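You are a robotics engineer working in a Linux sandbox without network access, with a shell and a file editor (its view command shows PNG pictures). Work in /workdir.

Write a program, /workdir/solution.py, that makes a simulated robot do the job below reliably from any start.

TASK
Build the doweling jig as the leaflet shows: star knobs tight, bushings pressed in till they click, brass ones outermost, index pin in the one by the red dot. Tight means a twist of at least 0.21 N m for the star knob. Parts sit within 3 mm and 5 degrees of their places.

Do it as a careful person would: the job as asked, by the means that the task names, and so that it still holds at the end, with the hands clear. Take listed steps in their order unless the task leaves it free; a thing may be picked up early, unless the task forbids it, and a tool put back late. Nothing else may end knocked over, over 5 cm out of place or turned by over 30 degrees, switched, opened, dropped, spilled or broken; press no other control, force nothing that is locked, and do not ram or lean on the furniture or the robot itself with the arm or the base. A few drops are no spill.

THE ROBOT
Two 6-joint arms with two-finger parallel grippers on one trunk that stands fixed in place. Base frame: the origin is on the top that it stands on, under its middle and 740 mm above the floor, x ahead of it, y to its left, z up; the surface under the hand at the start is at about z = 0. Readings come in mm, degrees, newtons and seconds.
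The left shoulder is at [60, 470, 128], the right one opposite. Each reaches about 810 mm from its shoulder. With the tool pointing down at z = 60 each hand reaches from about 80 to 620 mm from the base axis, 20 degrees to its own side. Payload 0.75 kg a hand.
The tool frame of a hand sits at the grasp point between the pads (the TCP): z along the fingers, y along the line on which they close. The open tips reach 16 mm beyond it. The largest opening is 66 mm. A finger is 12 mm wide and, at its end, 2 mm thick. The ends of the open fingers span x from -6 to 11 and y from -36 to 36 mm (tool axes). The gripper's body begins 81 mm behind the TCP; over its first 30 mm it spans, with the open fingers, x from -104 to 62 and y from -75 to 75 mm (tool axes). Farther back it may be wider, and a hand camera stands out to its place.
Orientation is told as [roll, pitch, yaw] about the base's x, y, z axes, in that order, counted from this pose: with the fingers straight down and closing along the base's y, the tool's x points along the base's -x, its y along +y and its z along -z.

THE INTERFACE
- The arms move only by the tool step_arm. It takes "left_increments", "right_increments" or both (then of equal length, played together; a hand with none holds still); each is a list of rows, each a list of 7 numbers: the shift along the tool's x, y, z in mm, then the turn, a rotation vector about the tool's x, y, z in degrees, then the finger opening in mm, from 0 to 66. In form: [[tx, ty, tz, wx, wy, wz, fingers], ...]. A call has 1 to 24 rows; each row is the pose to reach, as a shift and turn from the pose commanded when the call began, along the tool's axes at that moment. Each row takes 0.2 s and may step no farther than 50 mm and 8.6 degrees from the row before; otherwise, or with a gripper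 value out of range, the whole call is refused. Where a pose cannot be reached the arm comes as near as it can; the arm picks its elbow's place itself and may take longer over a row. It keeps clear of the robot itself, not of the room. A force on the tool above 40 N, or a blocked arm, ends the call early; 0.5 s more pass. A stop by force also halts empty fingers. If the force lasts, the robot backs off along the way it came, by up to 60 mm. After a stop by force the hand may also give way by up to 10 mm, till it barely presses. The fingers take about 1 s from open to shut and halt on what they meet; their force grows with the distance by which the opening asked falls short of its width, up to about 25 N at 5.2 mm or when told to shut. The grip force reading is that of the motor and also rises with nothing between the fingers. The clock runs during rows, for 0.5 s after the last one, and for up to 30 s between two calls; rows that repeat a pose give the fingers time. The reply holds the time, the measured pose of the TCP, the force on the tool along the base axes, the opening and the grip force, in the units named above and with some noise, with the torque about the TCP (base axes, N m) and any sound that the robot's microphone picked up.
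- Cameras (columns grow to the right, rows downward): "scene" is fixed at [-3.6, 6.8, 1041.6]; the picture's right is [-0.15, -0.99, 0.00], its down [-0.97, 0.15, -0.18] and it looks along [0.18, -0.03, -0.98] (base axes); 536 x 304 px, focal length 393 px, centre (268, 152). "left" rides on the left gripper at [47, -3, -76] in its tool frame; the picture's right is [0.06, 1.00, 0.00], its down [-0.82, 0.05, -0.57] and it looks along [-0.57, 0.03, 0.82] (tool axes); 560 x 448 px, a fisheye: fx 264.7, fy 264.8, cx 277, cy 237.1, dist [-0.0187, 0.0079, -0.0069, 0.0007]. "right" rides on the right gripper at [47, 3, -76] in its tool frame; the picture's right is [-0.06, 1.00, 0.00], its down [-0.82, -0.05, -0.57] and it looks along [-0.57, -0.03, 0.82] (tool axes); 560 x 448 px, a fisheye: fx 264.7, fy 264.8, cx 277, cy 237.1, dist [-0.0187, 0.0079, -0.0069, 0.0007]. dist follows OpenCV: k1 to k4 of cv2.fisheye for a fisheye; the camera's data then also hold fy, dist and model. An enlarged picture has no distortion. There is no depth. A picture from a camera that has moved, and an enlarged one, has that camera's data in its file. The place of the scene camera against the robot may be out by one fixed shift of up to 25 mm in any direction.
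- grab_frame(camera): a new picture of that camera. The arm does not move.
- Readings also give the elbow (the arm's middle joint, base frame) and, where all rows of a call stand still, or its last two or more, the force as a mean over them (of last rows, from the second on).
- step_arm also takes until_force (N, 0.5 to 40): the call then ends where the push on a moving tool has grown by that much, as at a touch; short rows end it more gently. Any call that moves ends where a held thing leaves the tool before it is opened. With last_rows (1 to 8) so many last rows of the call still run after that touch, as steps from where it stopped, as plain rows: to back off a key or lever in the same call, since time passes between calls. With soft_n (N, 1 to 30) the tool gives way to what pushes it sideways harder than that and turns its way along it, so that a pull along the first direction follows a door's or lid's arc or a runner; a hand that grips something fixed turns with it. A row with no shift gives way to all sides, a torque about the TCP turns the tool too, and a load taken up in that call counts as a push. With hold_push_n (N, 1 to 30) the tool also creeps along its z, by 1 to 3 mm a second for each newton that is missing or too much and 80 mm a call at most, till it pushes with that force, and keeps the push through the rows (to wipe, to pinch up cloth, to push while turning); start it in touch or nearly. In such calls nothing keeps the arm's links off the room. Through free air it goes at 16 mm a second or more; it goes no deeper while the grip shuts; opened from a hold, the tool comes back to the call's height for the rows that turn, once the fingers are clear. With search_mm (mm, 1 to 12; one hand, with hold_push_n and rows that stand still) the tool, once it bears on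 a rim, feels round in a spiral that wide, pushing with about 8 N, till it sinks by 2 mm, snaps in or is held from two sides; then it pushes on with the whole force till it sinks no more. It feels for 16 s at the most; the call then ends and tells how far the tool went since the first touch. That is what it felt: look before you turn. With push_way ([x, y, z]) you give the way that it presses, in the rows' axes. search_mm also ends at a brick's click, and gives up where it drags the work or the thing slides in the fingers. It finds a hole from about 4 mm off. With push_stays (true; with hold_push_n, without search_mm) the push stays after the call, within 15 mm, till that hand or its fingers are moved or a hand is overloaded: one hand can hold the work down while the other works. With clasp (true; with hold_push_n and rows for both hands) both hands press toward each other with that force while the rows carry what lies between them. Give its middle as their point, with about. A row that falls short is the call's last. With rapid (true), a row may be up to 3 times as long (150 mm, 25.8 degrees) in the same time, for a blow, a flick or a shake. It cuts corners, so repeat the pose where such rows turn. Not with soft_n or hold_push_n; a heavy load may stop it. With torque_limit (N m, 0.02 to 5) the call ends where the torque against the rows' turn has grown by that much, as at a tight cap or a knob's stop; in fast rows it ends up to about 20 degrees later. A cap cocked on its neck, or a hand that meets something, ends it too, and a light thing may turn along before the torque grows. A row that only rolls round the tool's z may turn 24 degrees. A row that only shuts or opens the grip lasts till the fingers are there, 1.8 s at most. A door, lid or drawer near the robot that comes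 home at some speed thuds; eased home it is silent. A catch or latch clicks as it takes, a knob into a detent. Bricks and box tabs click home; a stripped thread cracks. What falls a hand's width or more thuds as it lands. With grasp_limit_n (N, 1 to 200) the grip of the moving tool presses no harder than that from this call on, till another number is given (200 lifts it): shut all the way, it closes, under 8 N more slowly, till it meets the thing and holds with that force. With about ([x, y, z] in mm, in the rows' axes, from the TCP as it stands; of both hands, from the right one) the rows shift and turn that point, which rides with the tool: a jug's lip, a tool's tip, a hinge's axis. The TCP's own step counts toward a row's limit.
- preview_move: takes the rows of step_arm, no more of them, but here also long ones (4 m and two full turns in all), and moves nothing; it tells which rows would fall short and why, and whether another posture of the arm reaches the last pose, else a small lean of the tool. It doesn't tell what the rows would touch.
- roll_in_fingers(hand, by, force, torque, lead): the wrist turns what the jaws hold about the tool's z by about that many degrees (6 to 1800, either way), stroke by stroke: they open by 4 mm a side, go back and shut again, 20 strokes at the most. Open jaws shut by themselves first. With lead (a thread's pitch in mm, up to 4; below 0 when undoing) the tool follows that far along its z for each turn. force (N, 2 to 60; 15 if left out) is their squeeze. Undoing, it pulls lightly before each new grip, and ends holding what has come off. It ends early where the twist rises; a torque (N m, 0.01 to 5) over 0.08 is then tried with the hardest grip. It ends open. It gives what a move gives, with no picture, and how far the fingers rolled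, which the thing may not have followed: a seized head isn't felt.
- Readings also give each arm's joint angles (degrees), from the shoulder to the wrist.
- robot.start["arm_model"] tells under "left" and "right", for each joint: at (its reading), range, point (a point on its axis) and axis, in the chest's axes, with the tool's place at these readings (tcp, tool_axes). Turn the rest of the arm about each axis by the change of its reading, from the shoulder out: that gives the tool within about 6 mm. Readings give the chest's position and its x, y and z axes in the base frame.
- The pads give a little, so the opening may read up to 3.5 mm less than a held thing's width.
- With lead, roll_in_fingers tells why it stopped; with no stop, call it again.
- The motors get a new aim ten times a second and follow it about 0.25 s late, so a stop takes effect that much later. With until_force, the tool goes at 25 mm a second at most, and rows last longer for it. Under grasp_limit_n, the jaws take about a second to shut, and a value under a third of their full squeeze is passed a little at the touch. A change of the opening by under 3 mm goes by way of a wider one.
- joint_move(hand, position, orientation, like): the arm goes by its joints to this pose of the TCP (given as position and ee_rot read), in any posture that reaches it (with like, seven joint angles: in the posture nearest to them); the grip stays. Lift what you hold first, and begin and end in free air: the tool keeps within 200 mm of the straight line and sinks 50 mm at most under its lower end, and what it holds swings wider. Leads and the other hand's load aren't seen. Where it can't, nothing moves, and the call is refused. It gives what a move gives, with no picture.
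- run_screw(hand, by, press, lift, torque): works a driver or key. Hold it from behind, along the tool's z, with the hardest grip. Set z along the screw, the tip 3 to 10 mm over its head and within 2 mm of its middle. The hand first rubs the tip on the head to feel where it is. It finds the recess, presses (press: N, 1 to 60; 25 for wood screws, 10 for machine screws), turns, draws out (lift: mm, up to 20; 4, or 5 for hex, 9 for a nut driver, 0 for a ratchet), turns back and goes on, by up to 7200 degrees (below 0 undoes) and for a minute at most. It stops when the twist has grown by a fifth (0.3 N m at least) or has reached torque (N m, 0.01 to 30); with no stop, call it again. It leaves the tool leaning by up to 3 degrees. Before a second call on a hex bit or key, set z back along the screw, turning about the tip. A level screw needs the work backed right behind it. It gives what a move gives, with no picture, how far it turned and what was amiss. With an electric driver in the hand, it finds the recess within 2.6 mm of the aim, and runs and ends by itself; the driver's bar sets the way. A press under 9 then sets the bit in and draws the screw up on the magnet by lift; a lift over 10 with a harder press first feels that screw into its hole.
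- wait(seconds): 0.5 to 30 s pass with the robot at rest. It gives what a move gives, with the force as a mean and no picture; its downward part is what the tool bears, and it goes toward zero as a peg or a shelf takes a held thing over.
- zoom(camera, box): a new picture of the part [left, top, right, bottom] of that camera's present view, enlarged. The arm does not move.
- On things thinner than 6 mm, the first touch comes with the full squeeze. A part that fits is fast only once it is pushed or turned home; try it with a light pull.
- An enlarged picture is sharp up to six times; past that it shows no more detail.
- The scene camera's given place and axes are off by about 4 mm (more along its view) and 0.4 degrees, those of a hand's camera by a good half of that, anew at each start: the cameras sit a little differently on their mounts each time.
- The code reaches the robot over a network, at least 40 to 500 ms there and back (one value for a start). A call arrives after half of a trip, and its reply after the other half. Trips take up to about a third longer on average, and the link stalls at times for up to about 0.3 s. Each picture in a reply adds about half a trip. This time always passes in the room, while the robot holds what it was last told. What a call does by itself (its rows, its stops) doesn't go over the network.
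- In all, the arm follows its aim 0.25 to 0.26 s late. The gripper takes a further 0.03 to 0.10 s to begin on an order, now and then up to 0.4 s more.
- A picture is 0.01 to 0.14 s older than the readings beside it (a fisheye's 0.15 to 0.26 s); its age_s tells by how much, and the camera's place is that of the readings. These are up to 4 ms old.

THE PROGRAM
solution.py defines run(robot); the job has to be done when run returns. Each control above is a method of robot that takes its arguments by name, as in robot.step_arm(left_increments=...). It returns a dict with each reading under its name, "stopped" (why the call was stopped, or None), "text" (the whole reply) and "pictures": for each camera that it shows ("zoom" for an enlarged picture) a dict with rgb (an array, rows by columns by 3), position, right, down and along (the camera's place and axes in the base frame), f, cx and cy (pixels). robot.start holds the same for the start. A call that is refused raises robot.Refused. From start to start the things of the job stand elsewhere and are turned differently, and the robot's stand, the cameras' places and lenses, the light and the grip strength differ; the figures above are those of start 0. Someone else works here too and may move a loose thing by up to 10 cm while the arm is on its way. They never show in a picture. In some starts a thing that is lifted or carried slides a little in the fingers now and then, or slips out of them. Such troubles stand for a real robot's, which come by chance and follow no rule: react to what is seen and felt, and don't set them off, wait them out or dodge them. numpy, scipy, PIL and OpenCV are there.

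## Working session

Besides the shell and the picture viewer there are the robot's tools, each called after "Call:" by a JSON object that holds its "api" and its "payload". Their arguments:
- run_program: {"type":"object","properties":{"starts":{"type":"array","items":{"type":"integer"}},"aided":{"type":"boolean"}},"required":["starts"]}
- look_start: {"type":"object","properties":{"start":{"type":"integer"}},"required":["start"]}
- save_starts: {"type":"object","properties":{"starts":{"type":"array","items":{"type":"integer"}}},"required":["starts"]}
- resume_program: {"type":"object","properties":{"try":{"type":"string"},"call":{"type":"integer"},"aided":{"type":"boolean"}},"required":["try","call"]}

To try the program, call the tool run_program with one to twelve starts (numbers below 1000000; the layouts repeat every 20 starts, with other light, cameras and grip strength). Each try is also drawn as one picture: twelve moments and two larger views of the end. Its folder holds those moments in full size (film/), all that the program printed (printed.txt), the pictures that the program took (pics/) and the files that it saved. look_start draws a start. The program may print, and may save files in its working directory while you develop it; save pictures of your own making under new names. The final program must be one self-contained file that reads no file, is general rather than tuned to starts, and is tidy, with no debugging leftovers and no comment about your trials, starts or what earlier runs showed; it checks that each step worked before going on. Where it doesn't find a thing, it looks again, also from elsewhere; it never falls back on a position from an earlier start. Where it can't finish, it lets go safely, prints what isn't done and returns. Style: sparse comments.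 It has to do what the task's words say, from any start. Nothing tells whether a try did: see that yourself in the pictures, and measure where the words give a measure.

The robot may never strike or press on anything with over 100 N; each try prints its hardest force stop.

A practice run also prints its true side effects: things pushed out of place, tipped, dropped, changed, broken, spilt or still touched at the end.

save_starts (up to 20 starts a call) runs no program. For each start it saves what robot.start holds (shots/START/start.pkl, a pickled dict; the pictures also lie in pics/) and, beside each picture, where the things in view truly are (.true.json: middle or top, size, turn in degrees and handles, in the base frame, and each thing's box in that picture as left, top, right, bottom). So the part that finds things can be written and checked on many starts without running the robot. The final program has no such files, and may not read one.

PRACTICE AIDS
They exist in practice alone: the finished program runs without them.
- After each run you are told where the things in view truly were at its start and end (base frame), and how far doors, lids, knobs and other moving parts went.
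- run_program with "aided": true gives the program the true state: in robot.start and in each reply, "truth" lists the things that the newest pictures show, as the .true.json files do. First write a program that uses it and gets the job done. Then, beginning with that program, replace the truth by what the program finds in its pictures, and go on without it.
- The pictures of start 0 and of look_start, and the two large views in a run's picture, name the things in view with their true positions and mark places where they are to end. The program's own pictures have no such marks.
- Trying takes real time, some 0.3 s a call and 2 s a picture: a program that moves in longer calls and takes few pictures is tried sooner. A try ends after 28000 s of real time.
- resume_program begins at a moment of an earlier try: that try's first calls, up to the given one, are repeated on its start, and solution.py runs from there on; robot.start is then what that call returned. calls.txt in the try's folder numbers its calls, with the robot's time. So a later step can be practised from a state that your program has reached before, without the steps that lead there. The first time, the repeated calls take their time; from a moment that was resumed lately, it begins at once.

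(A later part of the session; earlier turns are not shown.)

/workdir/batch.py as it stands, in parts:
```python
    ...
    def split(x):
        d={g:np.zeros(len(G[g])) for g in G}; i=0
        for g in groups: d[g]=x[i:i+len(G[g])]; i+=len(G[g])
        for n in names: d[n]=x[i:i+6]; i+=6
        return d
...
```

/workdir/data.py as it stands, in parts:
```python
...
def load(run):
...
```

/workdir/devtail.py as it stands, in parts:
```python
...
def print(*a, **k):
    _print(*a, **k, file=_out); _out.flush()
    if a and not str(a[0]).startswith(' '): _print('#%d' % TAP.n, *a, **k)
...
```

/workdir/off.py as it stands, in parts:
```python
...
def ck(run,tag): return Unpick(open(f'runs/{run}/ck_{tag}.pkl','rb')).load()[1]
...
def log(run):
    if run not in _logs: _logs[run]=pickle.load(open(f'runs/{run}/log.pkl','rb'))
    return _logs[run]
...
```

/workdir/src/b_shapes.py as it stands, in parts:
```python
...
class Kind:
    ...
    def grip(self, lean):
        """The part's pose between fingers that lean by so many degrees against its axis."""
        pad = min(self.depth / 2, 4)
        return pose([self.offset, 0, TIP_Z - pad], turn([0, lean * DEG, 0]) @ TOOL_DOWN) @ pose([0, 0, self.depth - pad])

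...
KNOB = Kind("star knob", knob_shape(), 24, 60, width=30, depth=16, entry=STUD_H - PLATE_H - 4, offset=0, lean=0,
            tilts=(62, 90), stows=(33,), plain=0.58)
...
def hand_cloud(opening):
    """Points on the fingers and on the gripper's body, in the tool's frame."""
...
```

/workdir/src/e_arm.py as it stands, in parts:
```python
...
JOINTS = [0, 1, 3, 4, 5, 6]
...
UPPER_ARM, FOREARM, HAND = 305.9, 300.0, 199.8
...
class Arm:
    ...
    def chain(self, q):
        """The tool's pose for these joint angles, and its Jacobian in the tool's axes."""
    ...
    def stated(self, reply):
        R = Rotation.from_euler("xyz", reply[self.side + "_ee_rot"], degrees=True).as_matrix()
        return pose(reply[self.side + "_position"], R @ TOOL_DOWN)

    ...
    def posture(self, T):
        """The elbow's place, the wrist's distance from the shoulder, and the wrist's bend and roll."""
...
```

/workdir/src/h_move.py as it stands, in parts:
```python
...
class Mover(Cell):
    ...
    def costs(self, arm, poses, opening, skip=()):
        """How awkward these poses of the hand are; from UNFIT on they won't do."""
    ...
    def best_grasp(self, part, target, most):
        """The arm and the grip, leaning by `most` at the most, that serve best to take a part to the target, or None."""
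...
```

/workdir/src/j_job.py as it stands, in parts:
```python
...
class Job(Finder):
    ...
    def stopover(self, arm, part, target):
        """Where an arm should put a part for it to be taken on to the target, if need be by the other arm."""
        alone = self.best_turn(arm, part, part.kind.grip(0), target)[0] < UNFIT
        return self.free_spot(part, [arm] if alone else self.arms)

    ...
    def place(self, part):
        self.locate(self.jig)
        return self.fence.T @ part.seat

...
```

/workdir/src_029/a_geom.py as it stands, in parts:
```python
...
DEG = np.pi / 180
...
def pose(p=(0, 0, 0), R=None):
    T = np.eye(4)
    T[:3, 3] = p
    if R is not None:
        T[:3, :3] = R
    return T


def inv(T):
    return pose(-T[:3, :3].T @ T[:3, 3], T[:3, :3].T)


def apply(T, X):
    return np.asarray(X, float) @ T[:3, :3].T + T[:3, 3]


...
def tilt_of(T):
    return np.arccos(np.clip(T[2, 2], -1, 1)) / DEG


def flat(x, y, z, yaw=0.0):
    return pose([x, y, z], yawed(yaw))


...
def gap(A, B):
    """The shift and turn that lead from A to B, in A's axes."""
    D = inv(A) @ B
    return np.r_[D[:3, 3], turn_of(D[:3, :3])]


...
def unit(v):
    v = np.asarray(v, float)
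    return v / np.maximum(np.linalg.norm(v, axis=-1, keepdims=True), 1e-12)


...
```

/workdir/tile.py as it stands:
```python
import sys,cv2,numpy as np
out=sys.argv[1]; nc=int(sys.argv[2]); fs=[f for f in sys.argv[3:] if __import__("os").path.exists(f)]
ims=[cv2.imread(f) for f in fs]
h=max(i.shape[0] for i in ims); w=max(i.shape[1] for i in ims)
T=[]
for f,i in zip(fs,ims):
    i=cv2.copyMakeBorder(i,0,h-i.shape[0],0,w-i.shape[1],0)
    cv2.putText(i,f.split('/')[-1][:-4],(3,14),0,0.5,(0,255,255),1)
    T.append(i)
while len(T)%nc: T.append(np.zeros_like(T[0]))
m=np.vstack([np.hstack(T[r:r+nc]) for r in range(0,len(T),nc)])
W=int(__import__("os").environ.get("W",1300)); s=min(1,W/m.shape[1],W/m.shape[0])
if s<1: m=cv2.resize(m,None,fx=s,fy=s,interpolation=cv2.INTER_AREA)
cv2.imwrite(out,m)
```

```bash
cd /workdir; cp -r src src_030; cat > t1.py <<'EOF'
from off import *
import glob
rows=[]
for f in sorted(glob.glob('runs/0[12]*/log.pkl')+glob.glob('runs/030*/log.pkl')):
    try: L=pickle.load(open(f,'rb'))
    except Exception as e: continue
    s=L[0][2]
    if s.get('t',1)>0: continue
    rows.append((min(s['left_joint angles'][3],s['right_joint angles'][3]),f.split('/')[1],s['left_joint angles'],s['left_position'],s['right_joint angles'][3]))
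for r in sorted(rows)[:12]: print(r)
L=log('030_start180'); s=L[0][2]
print(s['arm_model']['left'])
EOF
python t1.py
```

```text
(14.2, '030_start180', [56.5, 48.5, 0.0, 14.2, 0.0, 118.2, 56.2], [351.6, 30.4, 220.2], 90.9)
(15.5, '015_start49', [56.6, 48.0, 0.0, 15.5, 0.0, 117.5, 56.2], [350.8, 29.4, 218.2], 78.7)
(20.1, '022_start124', [56.4, 45.7, 0.0, 20.1, 0.0, 115.3, 56.1], [351.3, 31.8, 218.1], 83.5)
(20.4, '023_start145', [56.4, 45.5, 0.0, 20.4, 0.0, 115.1, 56.1], [351.3, 32.2, 218.5], 83.0)
(22.9, '023_start153', [64.2, 44.2, 0.0, 22.9, 0.0, 114.0, 63.9], [288.3, -2.2, 218.3], 79.9)
(23.0, '019_start95', [64.2, 44.2, 0.0, 23.0, 0.0, 113.9, 63.9], [288.4, -2.3, 218.3], 85.0)
(25.0, '024_start160', [56.2, 43.1, 0.0, 25.0, 0.0, 113.0, 55.9], [350.8, 35.3, 218.5], 74.0)
(26.5, '019_start84', [64.1, 42.3, 0.0, 26.5, 0.0, 112.2, 63.7], [288.3, 0.3, 218.4], 80.1)
(27.3, '023_start141', [56.1, 41.9, 0.0, 27.3, 0.0, 111.9, 55.8], [350.6, 37.3, 219.0], 80.3)
(28.6, '022_start135', [64.0, 41.2, 0.0, 28.6, 0.0, 111.3, 63.7], [288.3, 2.7, 218.1], 83.0)
(28.7, '015_start41', [62.7, 36.6, 0.0, 28.7, 0.0, 115.7, 62.4], [287.4, 29.8, 259.4], 76.7)
(29.9, '015_start52', [56.0, 40.5, 0.0, 29.9, 0.0, 110.7, 55.6], [350.2, 39.7, 218.4], 77.2)
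{'at': [56.47, 48.51, 0.0, 14.21, 0.0, 118.23, 56.19], 'range': [[-175.0, 175.0], [-104.0, 70.0], [0.0, 0.0], [2.0, 178.0], [-175.0, 175.0], [-105.0, 126.0], [-175.0, 175.0]], 'point': [[60.0, 470.0, -48.0], [60.0, 470.0, 0.0], [60.0, 470.0, 0.0], [205.9, 249.8, 154.2], [304.1, 101.6, 245.9], [353.2, 27.5, 291.7], [352.2, 29.0, 187.0]], 'axis': [[0.0, 0.0, -1.0], [0.8336, 0.5523, 0.0], [0.0, 0.0, 0.0], [0.8336, 0.5523, 0.0], [-0.4909, 0.7409, -0.4584], [0.8336, 0.5523, -0.0001], [0.0091, -0.0137, 0.9999]], 'slides': [False, False, False, False, False, False, False], 'tcp': [351.4, 30.3, 92.0], 'tool_axes': [[-1.0, 0.0042, 0.0084], [0.0043, 0.9999, 0.0136], [-0.0083, 0.0137, -0.9999]]}
```

```bash
cd /workdir; cat runs/030_start186/printed.txt | head -40; grep -n "== step\|found\|site" runs/030_start186/detail.txt; ls runs/030_start186/*.pkl
```

```text
#210 Trying again: no hand can take the star knob to its place.
#223 Trying again: no hand can take the star knob to its place.
#290 Trying again: no hand can take the star knob to its place.
#296 Trying again: no hand can take the star knob to its place.
#302 Trying again: no hand can take the star knob to its place.
#308 Trying again: no hand can take the star knob to its place.
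#314 Trying again: no hand can take the star knob to its place.
#320 Stopped: no hand can take the star knob to its place. Not done: star knob, star knob, steel bushing, steel bushing, steel bushing, steel bushing, brass bushing, brass bushing, index pin.
#321 sim 814 s real 1004 s cpu 171 s
1: == step 0 survey call 0 t 0
100:  found [('bushing', [261, -426, 36]), ('fence', [346, -120, 30]), ('plate', [217, 277, 14]), ('washer ', [196, 118, 9]), ('index p', [345, -291, 47]), ('washer', [196, 93, 25]), ('washer', [197, 143, 24]), ('star knob', None), ('star knob', None), ('steel b', [236, -452, 45]), ('steel b', [233, -352, 45]), ('steel b', [238, -502, 45]), ('steel b', [286, -401, 45]), ('brass b', [234, -402, 45]), ('brass b', [285, -351, 45])] wall -734.0 leaflets [(array([432., -88.]), 0), (array([492., 652.]), 0)]
101: == step 1 lay_fence call 55 t 141
186:   site 5116 [210. -48.] 20 cost 63 low 62 high 114 left 557 right 523
191: == step 2 fit_plate call 146 t 354
208: == step 3 fit_washer call 173 t 420
220: == step 4 fit_washer call 190 t 449
232: == step 5 fit_knob call 210 t 488
runs/030_start186/ck_0.pkl
runs/030_start186/ck_146.pkl
runs/030_start186/ck_173.pkl
runs/030_start186/ck_190.pkl
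runs/030_start186/ck_210.pkl
runs/030_start186/ck_210_r.pkl
runs/030_start186/ck_223_r.pkl
runs/030_start186/ck_290_r.pkl
runs/030_start186/ck_296_r.pkl
runs/030_start186/ck_302_r.pkl
runs/030_start186/ck_308_r.pkl
runs/030_start186/ck_314_r.pkl
runs/030_start186/ck_55.pkl
runs/030_start186/log.pkl
```

```bash
cd /workdir; cat > t1.py <<'EOF'
from off import *
L=log('030_start180'); s=L[0][2]
job=ck('030_start186','0')
arm=job.left
model=s['arm_model']['left']; chest=pose(s["chest position"], np.array(s["chest axes"]).T)
arm.zero = np.array(model["at"])[JOINTS] * DEG
arm.points = apply(chest, np.array(model["point"])[JOINTS])
arm.axes = unit(np.array(model["axis"])[JOINTS] @ chest[:3, :3].T)
U, _, Vt = np.linalg.svd(np.array(model["tool_axes"]).T)
arm.tip = chest @ pose(model["tcp"], U @ Vt)
print(gap(arm.chain(arm.zero)[0],arm.stated(s)))
for e in range(0,40,2):
    q=arm.zero.copy(); q[2]=e*DEG
    T,J=arm.chain(q); print(e, np.linalg.norm(apply(T,[0,0,-HAND])-arm.points[1]), np.linalg.det(J))
for tag in ('210','296_r'):
    job=ck('030_start186',tag)
    for k in job.knobs: print(k.T[:3,3],tilt_of(k.T),k.known,k.last is not None, job.place(k)[:3,3])
    k=job.knobs[0]
    T=k.T if k.known else k.last
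    for arm in job.arms:
        poses=[T@flat(0,0,0,deg)@inv(KNOB.grip(l)) for l in (0,10,-10,20,-20,30,-30) for deg in range(0,360,60)]
        print(arm.side, job.costs(arm,poses,KNOB.opening,[k]).reshape(7,6).round())
    print(job.best_grasp(k,job.place(k),0) is None)
    spot=job.stopover(job.right,k,job.place(k)); print(spot[:3,3], job.best_grasp(k,spot,45) is None)
EOF
python t1.py; sed -n 232,262p runs/030_start186/detail.txt
```

```text
[-0.3   0.11 -0.4  -0.    0.   -0.  ]
0 602.9040265122047 -7685010.810432582
2 603.8471352034195 -6415233.535780736
4 604.6063239659145 -5096900.0715533765
6 605.1813614766127 -3733737.358107463
8 605.5720725231249 -2329678.8047056585
10 605.778338056951 -888848.4253579191
12 605.8000952296283 584455.9434233607
14 605.6373374118158 2085780.265224588
16 605.2901141953071 3610532.684873638
18 604.7585313779717 5154002.58261541
20 604.0427509316303 6711380.212531954
22 603.1429909528727 8277776.833564526
24 602.0595255968367 9848245.239083732
26 600.7926849939682 11417800.588996127
28 599.3428551497891 12981441.446878582
30 597.7104778277088 14534170.923608607
32 595.8960504149121 16071017.828406133
34 593.9001257713749 17587057.72813288
36 591.7233120620501 19077433.81609949
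38 589.3662725722852 20537377.492515
[ 101.86 -360.08   23.71] 0.5511743635775036 True False [311.71 -14.53  69.53]
[  52.24 -191.57   23.34] 1.3387127404543138 True False [107.78 -85.69  69.91]
left [[241. 316. 280. 314. 314. 281.]
 [292. 357. 287. 269. 277. 283.]
 [207. 279. 280. 376. 350. 285.]
 [338. 362. 286. 232. 249. 286.]
 [204. 230. 288. 362. 365. 289.]
 [377. 386. 266. 181. 215. 293.]
 [201. 216. 293. 344. 382. 274.]]
right [[165. 241. 208. 244. 243. 208.]
 [217. 278. 210. 203. 211. 213.]
 [135. 209. 210. 305. 275. 207.]
 [262. 278. 206. 174. 193. 218.]
 [141. 170. 220. 291. 284. 208.]
 [301. 295. 185. 131. 169. 225.]
 [146. 165. 224. 272. 294. 191.]]
True
[ 212. -216.   24.] True
[ 105.34 -364.33   23.81] 1.5975095276889522 False True [313.36 -16.86  69.51]
[  54.56 -195.33   23.32] 1.3423671783232465 True False [109.97 -89.58  69.89]
left [[286. 240. 311. 284. 308. 308.]
 [286. 291. 349. 292. 264. 271.]
 [291. 212. 283. 288. 367. 347.]
 [294. 337. 362. 285. 228. 244.]
 [284. 209. 238. 295. 357. 354.]
 [299. 375. 377. 262. 186. 222.]
 [270. 206. 217. 297. 352. 377.]]
right [[213. 164. 235. 211. 237. 237.]
 [216. 214. 270. 215. 197. 206.]
 [213. 140. 213. 219. 296. 271.]
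 [226. 260. 277. 205. 170. 189.]
 [203. 146. 177. 227. 286. 271.]
 [231. 299. 285. 180. 137. 176.]
 [187. 151. 166. 229. 279. 288.]]
True
[ 212. -220.   24.] True
 == step 5 fit_knob call 210 t 488
Trying again: no hand can take the star knob to its place.
  #215 trial star knob q0.73 n113 s0
  #215 trial star knob q0.71 n113 s8
  #215 trial star knob q0.69 n131 s5
  #215 trial star knob q0.73 n113 s11
  #215 trial star knob q0.73 n115 s10
  #215 trial star knob q0.68 n127 s11
  #215 trial star knob q0.67 n127 s12
  #217 match star knob BAD q0.50 n167 s3 [0. 0. 0.]
  #221 trial star knob q0.69 n20 s9
  #221 trial star knob q0.45 n39 s5
  #221 trial star knob q0.54 n33 s15
  #221 trial star knob q0.55 n42 s11
  #221 trial star knob q0.43 n84 s14
  #221 trial star knob q0.42 n78 s9
  #221 trial star knob q0.77 n15 s9
  #221 trial star knob q0.63 n20 s5
  #221 trial star knob q0.53 n43 s4
  #221 trial star knob q0.45 n28 s9
  #221 trial star knob q0.45 n50 s3
  #221 trial star knob q0.41 n28 s8
  #221 trial star knob q0.58 n30 s4
  #221 trial star knob q0.58 n35 s10
  #221 trial star knob q0.45 n39 s5
  #221 trial star knob q0.71 n17 s6
  #221 trial star knob q0.66 n20 s13
  #221 trial star knob q0.63 n17 s10
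  #221 trial star knob q0.00 n0 s0
  #221 trial star knob q0.50 n34 s6
  #221 trial star knob q0.49 n53 s9
```

```bash
cd /workdir; ls runs/030_start186 | grep -v "^fit\|^ck"; ls shots | head -30; python - <<'EOF'
import json,glob
for f in sorted(glob.glob('shots/6/pics/*.true.json')+glob.glob('shots/6/*.true.json')):
    d=json.load(open(f))
    print(f)
    for t in (d if isinstance(d,list) else d.get('things',d)):
        if 'knob' in str(t.get('name','')): print(t)
EOF
```

```text
calls.txt
detail.txt
film
film.png
log.pkl
pics
printed.txt
solution.py
0
1
10
11
12
13
14
15
16
17
18
19
2
3
4
5
6
7
8
9
shots/6/pics/000_left.true.json
{'name': 'star knob', 'centre': [48.0, -179.0, 12.0], 'size': [30.0, 34.0, 24.0], 'yaw': 96.0, 'tilt': 0, 'foot_top_z': [0.0, 24.0]}
{'name': 'star knob', 'centre': [101.0, -346.0, 12.0], 'size': [30.0, 34.0, 24.0], 'yaw': 28.0, 'tilt': 0, 'foot_top_z': [0.0, 24.0]}
shots/6/pics/000_right.true.json
{'name': 'star knob', 'centre': [48.0, -179.0, 12.0], 'size': [30.0, 34.0, 24.0], 'yaw': 96.0, 'tilt': 0, 'foot_top_z': [0.0, 24.0], 'box': [409, -24, 448, 9]}
{'name': 'star knob', 'centre': [101.0, -346.0, 12.0], 'size': [30.0, 34.0, 24.0], 'yaw': 28.0, 'tilt': 0, 'foot_top_z': [0.0, 24.0], 'box': [309, -12, 338, 13]}
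shots/6/pics/000_scene.true.json
{'name': 'star knob', 'centre': [48.0, -179.0, 12.0], 'size': [30.0, 34.0, 24.0], 'yaw': 96.0, 'tilt': 0, 'foot_top_z': [0.0, 24.0], 'box': [274, 232, 287, 246]}
{'name': 'star knob', 'centre': [101.0, -346.0, 12.0], 'size': [30.0, 34.0, 24.0], 'yaw': 28.0, 'tilt': 0, 'foot_top_z': [0.0, 24.0], 'box': [342, 229, 356, 243]}
```

```bash
cd /workdir; cat > t1.py <<'EOF'
from off import *
for run,tag in (('030_start186','210'),):
    job=ck(run,tag)
    for a in job.arms: print(a.side, job.belief.value[a.side,'base'][:3,3], job.belief.value[a.side,'joints']/DEG, a.shoulder)
    k=job.knobs[0]; T=k.T; arm=job.right
    for l in (0,10,-10,20,-20,30,-30,45,-45):
        for deg in range(0,360,60):
            P=T@flat(0,0,0,deg)@inv(KNOB.grip(l))
            X=apply(P,hand_cloud(KNOB.opening))
            room=job.room(X,[k]); e,far,bend,roll=arm.posture(P)
            c=job.costs(arm,[P],KNOB.opening,[k])[0]
            if c<200: print(l,deg,'cost %.0f room %.0f'%(c,room.min()),hand_cloud(KNOB.opening)[room.argmin()],'far %.0f bend %.0f roll %.0f'%(far,bend,roll),e)
EOF
python t1.py; ls -d runs/*start{6,26,46,66,86,106,126,146,166}; for r in runs/*start166 runs/*start146 runs/*start126; do grep -a "found" $r/detail.txt | cut -c1-400; cat $r/printed.txt; done
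```

```text
left [ 64.11 462.27 124.37] [ 0.79 -0.86 -0.21  2.6  -4.1   2.03] [ 60.1 470.2 127.8]
right [  66.73 -482.78  129.12] [-1.21 -0.39  0.58  0.18  1.7  -1.24] [  60.1 -469.8  127.8]
0 0 cost 165 room -15 [ 62. -25. -81.] far 152 bend 52 roll 11 [  17.13 -577.8   410.76]
-10 0 cost 135 room -3 [ 10.3 -22.5  10. ] far 180 bend 56 roll 7 [  34.29 -526.87  427.22]
20 180 cost 174 room -15 [-104.   25.  -81.] far 207 bend 62 roll -175 [  55.38 -479.52  433.51]
20 240 cost 193 room -23 [-80.29 -75.   -81.  ] far 193 bend 60 roll 156 [  58.42 -497.61  432.43]
-20 0 cost 141 room -3 [  9.1 -24.5  16. ] far 207 bend 62 roll 5 [  55.38 -479.52  433.51]
-20 60 cost 170 room -15 [ 62.  75. -81.] far 193 bend 60 roll -24 [  58.42 -497.61  432.43]
30 120 cost 185 room -18 [-56.57  75.   -81.  ] far 194 bend 64 roll -156 [  61.35 -468.92  433.7 ]
30 180 cost 131 room 4 [-104.   25.  -81.] far 233 bend 68 roll -176 [  77.56 -435.43  431.26]
30 240 cost 169 room -11 [-80.29 -75.   -81.  ] far 215 bend 66 roll 163 [  59.61 -449.08  433.  ]
-30 0 cost 146 room -3 [  9.1 -24.5  16. ] far 233 bend 68 roll 4 [  77.56 -435.43  431.26]
-30 60 cost 165 room -10 [ 4.1 24.5 16. ] far 215 bend 66 roll -17 [  59.61 -449.08  433.  ]
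-30 300 cost 191 room -21 [ 62. -75. -81.] far 194 bend 64 roll 24 [  61.35 -468.92  433.7 ]
45 120 cost 175 room -11 [ 3.65 27.2  10.  ] far 220 bend 71 roll -165 [ 127.08 -434.27  424.16]
45 180 cost 141 room 3 [-0.9 24.5 16. ] far 268 bend 77 roll -178 [ 109.87 -375.59  414.54]
45 240 cost 173 room -10 [ -0.9 -24.5  16. ] far 247 bend 74 roll 168 [  50.74 -379.35  419.87]
-45 0 cost 152 room -2 [  9.1 -24.5  16. ] far 268 bend 77 roll 2 [ 109.87 -375.59  414.54]
-45 60 cost 171 room -10 [ 4.1 22.5 16. ] far 247 bend 74 roll -12 [  50.74 -379.35  419.87]
-45 300 cost 174 room -11 [ -3.  -27.2  10. ] far 220 bend 71 roll 15 [ 127.08 -434.27  424.16]
runs/013_start26
runs/019_start86
runs/029_start166
  found [('bushing', [264, -417, 36]), ('fence', [347, -110, 30]), ('plate', [215, 285, 19]), ('washer ', [197, 126, 10]), ('index p', [347, -281, 47]), ('washer', [197, 101, 26]), ('washer', [198, 151, 26]), ('star kn', [51, -180, 24]), ('star kn', [101, -348, 24]), ('steel b', [235, -343, 45]), ('steel b', [239, -443, 45]), ('steel b', [240, -493, 45]), ('steel b', [289, -391, 45]), ('brass b', 
#140 INJECT offset [-2.   3.5  0. ]
#157 Trying again: the star knob did not take the thread.
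#159 INJECT offset [1.  2.4 0. ]
#174 Trying again: the star knob did not take the thread.
#176 INJECT offset [0. 0. 0.]
#178 Trying again: the plate is not where it was.
#182 INJECT offset [ 0. -0.  0.]
#252 INJECT offset [-3.7  1.5  0. ]
#266 Trying again: the star knob did not take the thread.
#268 INJECT offset [1.8 0.4 0. ]
#310 Stopped: dev stop. Not done: steel bushing, steel bushing, steel bushing, steel bushing, brass bushing, brass bushing, index pin.
#311 sim 596 s real 820 s cpu 34 sls: cannot access 'runs/*start6': No such file or directory
ls: cannot access 'runs/*start46': No such file or directory
ls: cannot access 'runs/*start66': No such file or directory
ls: cannot access 'runs/*start106': No such file or directory
ls: cannot access 'runs/*start126': No such file or directory
ls: cannot access 'runs/*start146': No such file or directory
grep: runs/*start146/detail.txt: No such file or directory
cat: 'runs/*start146/printed.txt': No such file or directory
grep: runs/*start126/detail.txt: No such file or directory
cat: 'runs/*start126/printed.txt': No such file or directory
```

```bash
cd /workdir; cat src/d_*.py; cat > t1.py <<'EOF'
from off import *
import json,re
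for d in sorted(glob.glob('runs/030_*')+glob.glob('runs/02[3-9]_*')):
    run=d.split('/')[1]; st=int(run.split('start')[1])%20
    tags=sorted(int(f.split('ck_')[1][:-4]) for f in glob.glob(d+'/ck_*.pkl') if '_r' not in f.split('/')[-1])
    if len(tags)<3 or tags[0]!=0: continue
    try: job=ck(run,tags[1]); job2=ck(run,tags[-1])
    except Exception as e: print(run,e); continue
    tr=json.load(open(f'shots/{st}/pics/000_scene.true.json'))
    tr=tr if isinstance(tr,list) else tr['things']
    out=[]
    for nm,p in (('block',job.block),('stand',job.stand)):
        c=[t['centre'] for t in tr if nm in t['name']]
        out.append((p.T[:2,3]-c[0][:2]).round() if c and p.known else None)
    print(run,*[job.belief.value[a.side,'base'][:2,3]-a.shoulder[:2] for a in job.arms],out,'end',*[(job2.belief.value[a.side,'base'][:2,3]-a.shoulder[:2]).round() for a in job.arms])
EOF
python t1.py
```

```text
# ---------------------------------------------------------------- what is known

SLOTS = 25


def doubt(mm, deg):
    return np.diag(np.r_[np.broadcast_to(mm, 3), np.broadcast_to(deg, 3) * DEG] ** 2)


def adjoint(T):
    A = np.zeros((6, 6))
    A[:3, :3] = A[3:, 3:] = T[:3, :3]
    A[:3, 3:] = skew(T[:3, 3]) @ T[:3, :3]
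    return A


class Frame:
    """A pose, with how it depends on the unknowns."""

    def __init__(self, T, J=None):
        self.T, self.J = T, np.zeros((6, 6 * SLOTS)) if J is None else J

    def __matmul__(self, other):
        other = other if isinstance(other, Frame) else Frame(other)
        return Frame(self.T @ other.T, adjoint(inv(other.T)) @ self.J + other.J)

    def inverse(self):
        return Frame(inv(self.T), -adjoint(self.T) @ self.J)


class Belief:
    """One Kalman filter over the arms' errors and the parts' poses."""

    def __init__(self):
        self.value, self.rows = {}, {}
        self.P = np.zeros((6 * SLOTS, 6 * SLOTS))

    def pick(self, key):
        return np.eye(6, 6 * SLOTS, self.rows[key].start)

    def frame(self, key):
        return Frame(self.value[key], self.pick(key))

    def set(self, key, frame, noise):
        frame = frame if isinstance(frame, Frame) else Frame(frame)
        rows = self.rows.setdefault(key, slice(6 * len(self.rows), 6 * len(self.rows) + 6))
        cross = frame.J @ self.P
        self.P[rows], self.P[:, rows] = cross, cross.T
        self.P[rows, rows] = cross @ frame.J.T + noise
        self.value[key] = frame.T

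    def loosen(self, key, noise):
        self.P[self.rows[key], self.rows[key]] += noise

    def fade(self, key, kept, noise):
        value = nudge(kept * gap(np.eye(4), self.value[key]))
        self.set(key, Frame(value, kept * self.pick(key)), (1 - kept * kept) * noise)

    def cov(self, frame):
        return frame.J @ self.P @ frame.J.T

    def observe(self, predict, T, H, b, noise):
        """Takes in a measured pose T with information H and gradient b."""
        before, dx = dict(self.value), np.zeros(len(self.P))
        for _ in range(3):
            frame = predict()
            gain = self.P @ frame.J.T @ np.linalg.inv(np.eye(6) + H @ (self.cov(frame) + noise))
            dx = gain @ (b + H @ (gap(frame.T, T) + frame.J @ dx))
            for key, value in before.items():
                d = dx[self.rows[key]]
                self.value[key] = value + d if value.ndim == 1 else value @ nudge(d)
        self.P -= gain @ H @ frame.J @ self.P
        self.P = (self.P + self.P.T) / 2


class Part:
    """A thing whose pose is kept against what carries it: the table, a hand or another part."""

    def __init__(self, belief, kind, name):
        self.belief, self.kind, self.shape, self.name = belief, kind, kind.shape, name
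        self.parent, self.known, self.last = None, False, None
        self.seat, self.turned, self.fast, self.company = None, 0.0, False, []

    def frame(self):
        own = self.belief.frame(self)
        return self.parent.frame() @ own if self.parent else own

    @property
    def T(self):
        return self.frame().T

    @property
    def local(self):
        return self.belief.value[self]

    @property
    def root(self):
        """The part that has to move for this one to move."""
        return self.parent.root if isinstance(self.parent, Part) else self

    @property
    def placed(self):
        return self.known and self.root.known

    @property
    def held(self):
        return self.known and self.parent is not None and not isinstance(self.parent, Part)

    def cloud(self):
        return apply(self.T, self.shape.cloud())

    def put(self, parent, T, noise):
        self.parent, self.known = parent, True
        self.belief.set(self, T, noise)

    def hand_to(self, parent, noise):
        self.put(parent, parent.frame().inverse() @ self.frame() if parent else self.frame(), noise)

    def turn(self, deg):
        """Names another of its like sides the front."""
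        self.put(self.parent, self.belief.frame(self) @ flat(0, 0, 0, deg), 0)

    def lose(self):
        if self.known:
            self.last = self.T
            self.hand_to(None, doubt(1, 1))
        self.known = False

    def loosen(self, mm, deg):
        self.belief.loosen(self, doubt(mm, deg))

    def rests(self):
        """Takes in that the part stands upright on the table."""
        T = self.T
        level = pose([*T[:2, 3], self.kind.height], align(T[:3, 2], UP) @ T[:3, :3])
        H = np.diag([0, 0, 1 / 0.2 ** 2, 1 / (0.1 * DEG) ** 2, 1 / (0.1 * DEG) ** 2, 0])
        self.belief.observe(self.frame, level, H, np.zeros(6), 0)
023_start139 [-0.59 -1.77] [1.01 3.45] [array([3., 2.]), None] end [ 0. -1.] [2. 3.]
023_start140 [ 4.6  -2.28] [3.92 1.21] [array([7., 4.]), None] end [ 4. -2.] [4. 1.]
023_start141 [-0.52 -2.43] [4.56 1.71] [array([-0.,  4.]), None] end [-1. -2.] [4. 1.]
023_start142 [ 3.2  -3.11] [-2.89  3.83] [array([ 5., -3.]), None] end [ 7. -1.] [2. 4.]
023_start144 [10.48 -2.8 ] [-0.26  2.92] [array([7., 1.]), None] end [11. -3.] [-0.  3.]
023_start145 [0.69 1.2 ] [3.26 2.67] [array([3., 1.]), None] end [2. 1.] [4. 2.]
023_start153 [-0.12 -2.89] [-5.73  2.79] [array([-7.,  2.]), None] end [-0. -3.] [-5.  3.]
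023_start158 [-1.28  0.25] [ 5.48 -2.02] [array([-2., -0.]), None] end [-0.  1.] [ 6. -2.]
024_start160 [ 3.35 -1.72] [4.76 1.28] [array([8., 5.]), None] end [ 3. -2.] [4. 0.]
024_start161 [-0.97  1.07] [5.48 5.11] [array([0., 8.]), None] end [-1.  2.] [5. 5.]
024_start162 [ 3.45 -4.96] [-5.59  3.08] [array([ 3., -4.]), None] end [ 3. -4.] [-5.  2.]
024_start163 [0.57 0.81] [5.05 0.38] [array([-2.,  5.]), None] end [0. 2.] [5. 1.]
024_start164 [13.03 -4.91] [-1.33  1.74] [array([ 8., -1.]), None] end [14. -4.] [-1.  2.]
024_start165 [1.81 2.09] [1.85 3.34] [array([2., 1.]), None] end [2. 2.] [2. 3.]
024_start173 [11.52 -1.21] [-2.68  2.67] [array([-1., -0.]), None] end [11. -1.] [-2.  3.]
024_start178 [-2.11 -0.13] [ 1.22 -2.25] [array([-7., -0.]), None] end [-1.  1.] [ 1. -3.]
029_start163 [-0.76  0.97] [ 5.71 -0.23] [array([-1.,  5.]), None] end [-1.  2.] [ 6. -0.]
029_start165 [2.77 1.88] [2.29 3.62] [array([3., 1.]), None] end [4. 2.] [3. 3.]
029_start166 [-4.22  3.13] [ 6.96 -1.24] [None, None] end [-4.  3.] [ 7. -1.]
029_start167 [-1.33 -0.15] [ 7.37 -3.83] [array([3., 1.]), None] end [-2.  0.] [ 7. -5.]
029_start168 [-2.18  3.13] [1.24 3.73] [None, None] end [-3.  3.] [1. 3.]
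030_start163 [-1.45  2.89] [2.56 1.6 ] [array([-4.,  6.]), None] end [-1.  3.] [-4.  1.]
030_start181 [0.6  0.39] [4.66 3.05] [array([0., 5.]), None] end [2. 1.] [4. 3.]
030_start183 [-2.86  0.53] [ 4.17 -0.39] [array([-3.,  5.]), None] end [-3. -0.] [ 6. -2.]
030_start185 [0.69 0.23] [2.14 2.3 ] [array([2., 0.]), None] end [1. 1.] [2. 2.]
030_start186 [-1.94 -4.49] [  3.99 -10.14] [None, None] end [ 4. -8.] [  7. -13.]
030_start187 [-3.24  0.91] [ 4.48 -3.25] [array([0., 1.]), None] end [-4.  1.] [ 5. -4.]
030_start188 [-2.08  3.68] [0.08 3.99] [None, None] end [-2.  4.] [0. 4.]
```

```bash
cd /workdir; sed -n 1,100p runs/030_start186/detail.txt | cut -c1-110 | awk '{printf "%s%s", $0, (NR%2? "   ||":"\n")}'
```

```text
 == step 0 survey call 0 t 0   ||  #4 trial bushing block q1.00 n66 s0
  #6 match bushing block ok  q0.97 n65 s2 [-9.5  2.6 -1.7]   ||  #6 trial fence q1.00 n73 s0
  #8 match bushing block ok  q1.00 n75 s0 [-0.2 -0.7 -0.2]   ||  #8 match fence ok  q0.96 n95 s0 [ 0.7 -0.2  0.7]
  #10 match fence ok  q0.99 n101 s1 [ 0.9 -0.6 -1. ]   ||  #10 trial plate q0.88 n60 s1
  #10 trial plate q0.88 n60 s1   ||  #14 match bushing block ok  q0.99 n65 s1 [ 0.3 -0.5  0.9]
  #14 match fence ok  q0.99 n81 s0 [ 0.   0.  -0.4]   ||  #18 trial plate q0.94 n145 s4
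  #18 trial plate q0.62 n144 s2   ||  #18 trial plate q0.98 n148 s4
  #18 trial plate q0.55 n144 s4   ||  #18 trial plate q0.91 n149 s7
  #18 trial plate q0.98 n150 s20   ||  #18 trial plate q0.53 n174 s4
  #18 trial plate q0.58 n150 s6   ||  #20 match bushing block ok  q0.97 n46 s27 [ 47.9  15.9 -18.7]
  #20 match fence ok  q0.96 n24 s2 [ 2.3 -2.7  0.8]   ||  #20 match plate BAD q0.81 n100 s9 [0. 0. 0.]
  #22 match fence ok  q1.00 n50 s2 [-3.9  5.  -3.8]   ||  #22 match plate ok  q0.99 n102 s6 [-0.1 -0.   2. ]
  #24 match bushing block ok  q0.94 n39 s1 [-1.   1.3 -0.4]   ||  #24 match fence ok  q0.96 n79 s2 [-0.2 -0.2 -0.2]
  #24 match plate BAD q0.80 n100 s2 [0. 0. 0.]   ||  #26 match plate ok  q1.00 n64 s8 [ 0.5 -0.2 -1. ]
  #28 match fence BAD q0.76 n43 s2 [0. 0. 0.]   ||  #28 match plate ok  q0.88 n160 s2 [0.2 0.2 0.3]
  #28 match fence BAD q0.76 n43 s1 [0. 0. 0.]   ||  #28 match plate ok  q0.88 n160 s1 [0.1 0.5 0.4]
  #26 match plate ok  q1.00 n64 s4 [ 0.1 -0.6 -0.4]   ||  #24 match bushing block ok  q0.94 n39 s3 [-0.7  1.4 -1.8]
  #24 match fence ok  q0.92 n79 s1 [-0.4 -0.4 -0.2]   ||  #24 match plate ok  q0.87 n100 s2 [ 0.3 -0.8  0.1]
  #22 match fence ok  q1.00 n50 s2 [ 0.8  0.1 -0.5]   ||  #22 match plate ok  q0.96 n102 s7 [-0.6 -0.5  0.8]
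  #20 match bushing block ok  q0.97 n40 s2 [ 0.5 -0.2 -0.7]   ||  #20 match fence ok  q0.96 n24 s4 [-0.2 -1.  -0.3]
  #20 match plate ok  q0.92 n104 s8 [-0.1  0.6  0.2]   ||  #18 match plate ok  q0.93 n157 s5 [-0.5 -0.3  0.7]
  #14 match bushing block ok  q0.99 n65 s1 [ 0.3 -0.7  0.7]   ||  #14 match fence ok  q0.94 n81 s2 [-0.1  0.8 -0.1]
  #14 match plate BAD q0.74 n47 s7 [0. 0. 0.]   ||  #12 match plate BAD q0.65 n32 s4 [0. 0. 0.]
  #10 match fence ok  q0.97 n101 s1 [ 0.4  0.3 -0.2]   ||  #10 match plate ok  q0.89 n60 s22 [-0.8  1.4  4.8]
  #8 match bushing block ok  q1.00 n75 s3 [-0.7 -1.   0. ]   ||  #8 match fence ok  q0.96 n95 s0 [-0.1  0.1 -0.1]
  #8 match plate BAD q0.63 n14 s1 [0. 0. 0.]   ||  #6 match bushing block ok  q0.97 n64 s4 [-1.1 -0.8  0.5]
  #6 match fence ok  q1.00 n73 s4 [-0.5  0.  -0.5]   ||  #6 match plate BAD q0.77 n39 s11 [0. 0. 0.]
  #4 match bushing block ok  q1.00 n66 s0 [-0.   0.1 -0.1]   ||  #30 trial washer stand q0.89 n130 s21
  #30 trial washer q0.77 n74 s2   ||  #30 trial washer q0.69 n77 s5
  #34 match bushing block ok  q1.00 n94 s3 [1.1 0.3 0.8]   ||  #35 match bushing block ok  q1.00 n123 s1 [0.  0.  0.2]
  #35 trial bushing q0.32 n44 s1   ||  #35 trial bushing q0.73 n44 s0
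  #35 trial bushing q0.36 n44 s4   ||  #35 trial bushing q0.95 n42 s0
  #35 trial bushing q0.86 n44 s0   ||  #35 trial bushing q0.90 n42 s0
  #35 trial bushing q0.91 n44 s0   ||  #35 trial bushing q0.81 n44 s0
   pockets [0.0, 0.73, 0.0, 0.95, 0.86, 0.9, 0.91, 0.81] [0.0, 0.03, 0.0, 0.0, 0.04, 0.01, 0.27, 0.01] [0.0, 0   ||  #37 match bushing block ok  q1.00 n92 s2 [-0.4  0.1  0.2]
  #38 match bushing block ok  q1.00 n78 s1 [ 0.   0.1 -0.1]   ||  #38 trial bushing q0.35 n39 s0
  #38 trial bushing q0.92 n37 s1   ||  #38 trial bushing q0.20 n39 s2
  #38 trial bushing q0.68 n37 s0   ||  #38 trial bushing q0.74 n38 s1
  #38 trial bushing q0.79 n39 s0   ||  #38 trial bushing q0.92 n36 s0
  #38 trial bushing q0.87 n37 s1   ||   pockets [0.0, 0.92, 0.0, 0.95, 0.86, 0.9, 0.92, 0.87] [0.0, 0.03, 0.0, 0.0, 0.04, 0.01, 0.27, 0.01] [0.0, 0
  #40 trial index pin q1.00 n56 s0   ||  #43 trial star knob q0.32 n116 s13
  #43 trial star knob q0.33 n116 s8   ||  #43 trial star knob q0.31 n126 s4
  #45 trial star knob q0.29 n134 s2   ||  #45 trial star knob q0.24 n141 s4
  #45 trial star knob q0.27 n146 s5   ||  #48 trial star knob q0.33 n140 s7
  #48 trial star knob q0.36 n142 s8   ||  #48 trial star knob q0.33 n150 s8
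  #50 trial star knob q0.40 n158 s12   ||  #50 trial star knob q0.40 n166 s1
  #50 trial star knob q0.39 n169 s2   ||  #52 trial star knob q0.39 n159 s1
  #52 trial star knob q0.40 n149 s2   ||  #52 trial star knob q0.39 n146 s6
  #55 trial star knob q0.31 n117 s9   ||  #55 trial star knob q0.33 n120 s5
  #55 trial star knob q0.31 n123 s6   ||  found [('bushing', [261, -426, 36]), ('fence', [346, -120, 30]), ('plate', [217, 277, 14]), ('washer ', [196
```

```bash
cd /workdir; sed -n '232,$p' runs/030_start186/detail.txt | grep -v "trial" | cut -c1-130 | head -40; sed -n 101,186p runs/030_start186/detail.txt | grep -v trial | cut -c1-130; grep -a "match star knob" runs/030_start163/detail.txt | cut -c1-110 | head -20
```

```text
 == step 5 fit_knob call 210 t 488
Trying again: no hand can take the star knob to its place.
  #217 match star knob BAD q0.50 n167 s3 [0. 0. 0.]
  #223 match star knob ok  q0.97 n93 s2 [0.1 0.5 0. ]
Trying again: no hand can take the star knob to its place.
  #229 match star knob BAD q0.50 n71 s7 [0. 0. 0.]
  #235 match star knob BAD q0.30 n112 s3 [0. 0. 0.]
  #242 match star knob BAD q0.44 n65 s8 [0. 0. 0.]
  #248 match plate ok  q0.94 n207 s1 [ 0.5 -0.1  0. ]
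  #251 match plate ok  q0.92 n238 s1 [ 0.   0.  -0.2]
  #254 match plate ok  q0.92 n257 s1 [-0.2  0.3  0.1]
  #257 match plate ok  q0.92 n151 s2 [-0.1  0.6 -0.2]
  #261 match washer stand ok  q0.93 n47 s2 [-0.4  0.2 -0.3]
  #265 match bushing block ok  q1.00 n102 s3 [ 0.  -0.1  0.7]
  #268 match bushing block ok  q1.00 n100 s2 [-0.2 -0.4 -0.2]
  #271 match bushing block ok  q0.99 n95 s1 [-0.4 -0.2 -0.2]
  #282 match star knob BAD q0.42 n62 s11 [0. 0. 0.]
  #290 match star knob ok  q0.68 n171 s9 [-0.   0.4  0.1]
Trying again: no hand can take the star knob to its place.
  #296 match star knob ok  q0.67 n184 s2 [0.  0.  0.8]
Trying again: no hand can take the star knob to its place.
  #302 match star knob ok  q0.59 n171 s7 [0.9 0.4 0.5]
Trying again: no hand can take the star knob to its place.
  #308 match star knob ok  q0.72 n155 s9 [-0.   0.4 -0.1]
Trying again: no hand can take the star knob to its place.
  #314 match star knob ok  q0.64 n171 s3 [0.1 0.  0.7]
Trying again: no hand can take the star knob to its place.
  #320 match star knob ok  q0.64 n183 s2 [-0.2  0.7  0.1]
Stopped: no hand can take the star knob to its place. Not done: star knob, star knob, steel bushing, steel bushing, steel bushing,
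sim 814 s real 1004 s cpu 171 s
 == step 1 lay_fence call 55 t 141
   site 5116 [210. -48.] 20 cost 63 low 62 high 114 left 557 right 523
  #162 match star knob BAD q0.04 n257 s0 / q0.10 n227 s9 [0. 0. 0.]
  #174 match star knob ok  q1.00 n95 s0 [-0.1 -0.1  0. ]
  #180 match star knob ok  q0.57 n20 s11 [7.8 3.3 3.1]
  #186 match star knob BAD q0.42 n70 s7 [0. 0. 0.]
  #196 match star knob ok  q0.60 n235 s6 [ 0.1  0.  -0.5]
  #198 match star knob BAD q0.50 n263 s3 / q0.50 n263 s2 [0. 0. 0.]
  #204 match star knob ok  q0.62 n232 s1 [-0.   0.2 -0.4]
  #206 match star knob ok  q0.56 n263 s9 / q0.55 n264 s6 [-0.2 -0.6  0.9]
  #212 match star knob ok  q0.83 n249 s3 / q0.82 n249 s0 [0.5 0.4 0.5] grip [-0.3 -0.  -0.7] tilt 2.6
  #217 match star knob ok  q0.77 n233 s0 / q0.77 n232 s0 [-0.1 -0.   0.1] grip [-0.6  0.  -0.6] tilt 2.6
  #221 match star knob ok  q0.79 n254 s1 / q0.78 n254 s0 [-0.1 -0.1 -0. ] grip [-0.8  0.  -0.6] tilt 2.7
  #263 match star knob ok  q0.53 n255 s4 / q0.54 n256 s2 [-0.5  0.9  0.1]
  #271 match star knob ok  q0.91 n239 s4 [ 1.2 -0.2  0.1] grip [ 0.7 -0.1  0.2] tilt 3.5
  #276 match star knob ok  q0.90 n234 s0 [-0.  -0.   0.1] grip [ 0.7 -0.1  0.2] tilt 3.5
  #280 match star knob ok  q0.91 n249 s0 [-0.  -0.1 -0. ] grip [ 0.6 -0.1  0.2] tilt 3.3
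```

```bash
cd /workdir; cat src/c_*.py
```

```text
# ---------------------------------------------------------------- pictures

class View:
    """One picture with its lens."""

    def __init__(self, picture):
        self.rgb = np.ascontiguousarray(picture["rgb"], dtype=np.uint8)
        self.h, self.w = self.rgb.shape[:2]
        U, _, Vt = np.linalg.svd(np.column_stack([picture[k] for k in ("right", "down", "along")]))
        self.stated = pose(picture["position"], U @ Vt)
        self.f = np.array([picture["f"], picture.get("fy", picture["f"])], float)
        self.c = np.array([picture["cx"], picture["cy"]], float) - 0.5
        self.dist = picture["dist"] if picture.get("model") == "fisheye" else None
        self.tones = np.sqrt(self.rgb.astype(np.float32) + 8)
        self._maps = None
        self.arm, self.q, self.opening, self.white = None, None, 0.0, np.ones(3)

    def bend(self, angle):
        a2, k = angle * angle, self.dist
        return 1 + a2 * (k[0] + a2 * (k[1] + a2 * (k[2] + a2 * k[3])))

    def project(self, X):
        if self.dist is None:
            return X[..., :2] / np.maximum(X[..., 2:], 1e-3) * self.f + self.c
        r = np.maximum(np.hypot(X[..., 0], X[..., 1]), 1e-9)
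        angle = np.minimum(np.arctan2(r, X[..., 2]), 1.5)
        return X[..., :2] * (angle * self.bend(angle) / r)[..., None] * self.f + self.c

    def rays(self, uv):
        m = (np.asarray(uv, float) - self.c) / self.f
        if self.dist is None:
            return unit(np.concatenate([m, np.ones_like(m[..., :1])], -1))
        r = np.maximum(np.linalg.norm(m, axis=-1), 1e-9)
        angle = r
        for _ in range(6):
            angle = r / self.bend(angle)
        return np.concatenate([m * (np.sin(angle) / r)[..., None], np.cos(angle)[..., None]], -1)

    def shows(self, uv, margin=4):
        inside = (uv > margin).all(-1) & (uv < [self.w - 1 - margin, self.h - 1 - margin]).all(-1)
        if self.dist is not None:
            inside &= np.linalg.norm(uv - self.c, axis=-1) < 1.02 * self.f[0]
        return inside

    def sample(self, image, uv):
        uv = uv.astype(np.float32)
        return cv2.remap(image, uv[..., 0], uv[..., 1], cv2.INTER_LINEAR, borderMode=cv2.BORDER_REPLICATE)

    def colours(self):
        """Brightness, yellowness and redness, with the camera's cast taken out."""
        rgb = cv2.GaussianBlur(self.rgb.astype(np.float32), (0, 0), 0.8)
        burnt = np.clip((rgb.min(2, keepdims=True) - 215) / 35, 0, 1)
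        r, g, b = np.moveaxis(rgb / self.white ** (1 - burnt), 2, 0).astype(np.float32)
        yellow = (g - b) / (g + b + 20)
        return (r + g + b) / 3, yellow, (r - g) / (r + g + 20) - np.maximum(yellow, 0)

    def edge_maps(self):
        """How surely each pixel lies on a sharp edge, for eight directions of its normal."""
        if self._maps is None:
            fine, soft = (cv2.GaussianBlur(self.tones, (0, 0), s) for s in (0.9, 3.5))
            gx, gy = (cv2.Sobel(fine - 0.7 * soft, cv2.CV_32F, *d, scale=1 / 8) for d in ((1, 0), (0, 1)))
            xx, xy, yy = (gx * gx).sum(2), (gx * gy).sum(2), (gy * gy).sum(2)
            size = np.sqrt(xx + yy)
            normal = np.arctan2(2 * xy, xx - yy)
            strength = size * size / (size * size + (2.5 * np.median(size) + 0.03) ** 2)
            strength *= size > 0.75 * cv2.dilate(size, np.ones((3, 3), np.uint8))
            self._maps = np.stack([255 * strength * np.maximum(np.cos(normal - k * np.pi / 4), 0) ** 2
                                   for k in range(8)]).astype(np.uint8)
        return self._maps

    def nearest_edges(self, uv, normal, reach):
        """Offset, contrast and polarity of the best edge within `reach` pixels along each normal."""
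        s = np.arange(-reach - 2, reach + 2.01, 0.5)
        along = normal[:, ::-1] * [-1, 1]
        grid = uv[:, None] + s[None, :, None] * normal[:, None]
        profile = sum(self.sample(self.tones, grid + k * along[:, None]) for k in (-1.2, 0, 1.2)) / 3
        slope = 2 * ndimage.gaussian_filter1d(profile, 1.4, axis=1, order=1, mode="nearest")
        size = np.linalg.norm(slope, axis=2)
        peak = (size[:, 1:-1] >= size[:, :-2]) & (size[:, 1:-1] > size[:, 2:]) & (abs(s[1:-1]) <= reach)
        merit = peak * size[:, 1:-1] / (size[:, 1:-1] + 0.5) * np.exp(-0.5 * (s[1:-1] / reach) ** 2)
        i, k = np.arange(len(uv)), merit.argmax(1) + 1
        a, b, c = size[i, k - 1], size[i, k], size[i, k + 1]
        offset = s[k] + 0.25 * np.clip((a - c) / np.minimum(a - 2 * b + c, -1e-9), -2, 2)
        return offset, b * (merit.max(1) > 0), np.sign(slope[i, k].sum(1))


class Outline:
    """A shape's visible edges in one view, for a guess of its pose in the camera's frame."""

    def __init__(self, view, shape, T, hidden, spacing=7.0):
        eye = inv(T)[:3, 3]
        X, along = shape.edges(eye, max(spacing * np.linalg.norm(eye) / view.f[0], 0.4))
        inside = apply(T, X)
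        keep = (inside[:, 2] > 10) & view.shows(view.project(inside)) & ~shape.hides(eye, X) & ~hidden(inside)
        keep &= np.linalg.norm(np.cross(unit(X - eye), along), axis=1) > 0.15
        self.X, inside = X[keep], inside[keep]
        self.uv = view.project(inside)
        t = unit(view.project(apply(T, self.X + 0.05 * along[keep])) - self.uv)
        self.normal = t[:, ::-1] * [1, -1]
        steps = np.diag([1e-2] * 3 + [1e-4] * 3)
        self.flow = np.stack([(view.project(apply(T @ nudge(d), self.X)) - self.uv) / d.sum() for d in steps], -1)
        self.J = np.einsum("ni,nij->nj", self.normal, self.flow)
        # The few points on a bar's ends count as much as the many on its sides.
        across = unit(self.J[:, :2])
        share = ((across @ np.linalg.inv(across.T @ across + 5 * np.eye(2))) * across).sum(1) + 1e-9
        self.share = share / max(share.sum(), 1e-9)


def likely_poses(view, outline, T, cov, count):
    """Tries the outline at all places that `cov` allows and gives the best few."""
    pick = np.searchsorted(np.cumsum(outline.share), (np.arange(110) + 0.5) / 110)
    uv, normal, flow = outline.uv[pick], outline.normal[pick], outline.flow[pick]
    root = np.linalg.cholesky(cov + 1e-12 * np.eye(6))
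    _, sizes, modes = np.linalg.svd((flow @ root).reshape(-1, 6) / np.sqrt(len(uv)), full_matrices=False)
    cell, nodes = 1.0, np.zeros((1, 0))
    while np.prod(np.maximum(5 * sizes / cell, 1)) > 40000:
        cell *= 1.08
    for size in np.maximum(sizes, 1e-6):
        steps = np.arange(-int(3.4 * size / cell), 3.4 * size / cell) * cell / size
        nodes = np.c_[np.repeat(nodes, len(steps), 0), np.tile(steps, len(nodes))]
        nodes = nodes[(nodes ** 2).sum(1) < 12]
    moves = nodes @ modes @ root.T
    blot = np.ones((2 * int(cell * 0.65) + 1,) * 2, np.uint8)
    maps = np.stack([cv2.dilate(m, blot) for m in view.edge_maps()]) / np.float32(255)
    maps -= maps.mean(0) * 0.8
    maps[:, [0, -1]] = maps[:, :, [0, -1]] = 0.1
    way = np.rint(np.arctan2(normal[:, 1], normal[:, 0]) / (np.pi / 8)).astype(int) % 8
    u, v = (np.clip(np.float32(uv[:, k] + 0.5) + np.float32(moves) @ np.float32(flow[:, k].T), 0, size - 1).astype(np.int16)
            for k, size in enumerate((view.w, view.h)))
    score = maps[way, v, u].mean(1) - 0.004 * (nodes ** 2).sum(1)
    poses, least = [], score.max() - 0.12
    while len(poses) < count and score.max() > least:
        poses.append(T @ nudge(moves[score.argmax()]))
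        score[np.linalg.norm((nodes - nodes[score.argmax()]) * sizes, axis=1) < 1.5 * cell + 0.8] = -9
    return poses, max(2.5, 1.6 * cell)


class Fit:
    """A shape pulled onto the picture's edges, held back by what was known of its pose."""

    def __init__(self, view, shape, T, prior, cov, hidden, reach, expected):
        self.T, self.quality, self.count, self.surprise, self.merit = T, 0.0, 0, 0.0, 0.0
        hold = np.zeros((7, 7))
        hold[:6, :6] = np.linalg.inv(cov + 1e-12 * np.eye(6))
        hold[6, 6] = 1 / 0.25 ** 2
        for reach in [r for r in reach * 0.65 ** np.arange(8) if r > 2] + [2.0, 2.0]:
            outline = Outline(view, shape, self.T, hidden)
            if len(outline.uv) < 12:
                return
            offset, contrast, polarity = view.nearest_edges(outline.uv, outline.normal, reach)
            # The seventh unknown is how far glare moves all edges toward their dark side.
            J = np.c_[outline.J, polarity]
            trust = np.clip((contrast - 0.05) / 0.3, 0, 1) * min(1, 60 / len(J)) / 0.4 ** 2
            back, d = np.r_[gap(self.T, prior), 0], np.zeros(7)
            for k in range(8):
                weight = trust / (1 + ((offset - J @ d) / max(0.6 * reach * 0.75 ** k, 0.7)) ** 2) ** 2
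                H, b = J.T @ (weight[:, None] * J), J.T @ (weight * offset)
                d = np.linalg.solve(H + hold, b + hold @ back)
            self.T = self.T @ nudge(d[:6])
        b, glare = b - H[:, :6] @ d[:6], H[6, 6] + hold[6, 6]
        self.H = H[:6, :6] - np.outer(H[:6, 6], H[6, :6]) / glare
        self.b = b[:6] - H[:6, 6] * b[6] / glare
        self.X, self.count = outline.X, len(J)
        self.met = (abs(offset - J @ d) < 0.9) * np.clip((contrast - 0.05) / 0.15, 0, 1)
        self.quality = self.met @ outline.share
        back = gap(self.T, prior)
        self.surprise = back @ hold[:6, :6] @ back
        self.merit = self.quality * min(1, self.count / expected) ** 0.5 - 0.003 * self.surprise

    def bears_out(self, least):
        return self.quality >= least and self.surprise < 30


def best_fit(view, shape, T, cov, hidden, spread=None):
    outline = Outline(view, shape, T, hidden)
    if len(outline.uv) < 12:
        return None
    poses, reach = likely_poses(view, outline, T, cov if spread is None else spread, 5)
    fits = [Fit(view, shape, start, T, cov, hidden, reach, len(outline.uv)) for start in poses]
    return max(fits, key=lambda fit: fit.merit)
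```

```bash
cd /workdir; W=1500 python tile.py view/a.png 4 runs/030_start186/fit0{215,217,221,223,290,043,045,048}.jpg runs/030_start163/fit0{174,180,186,196}.jpg
```

```text
(no output)
```

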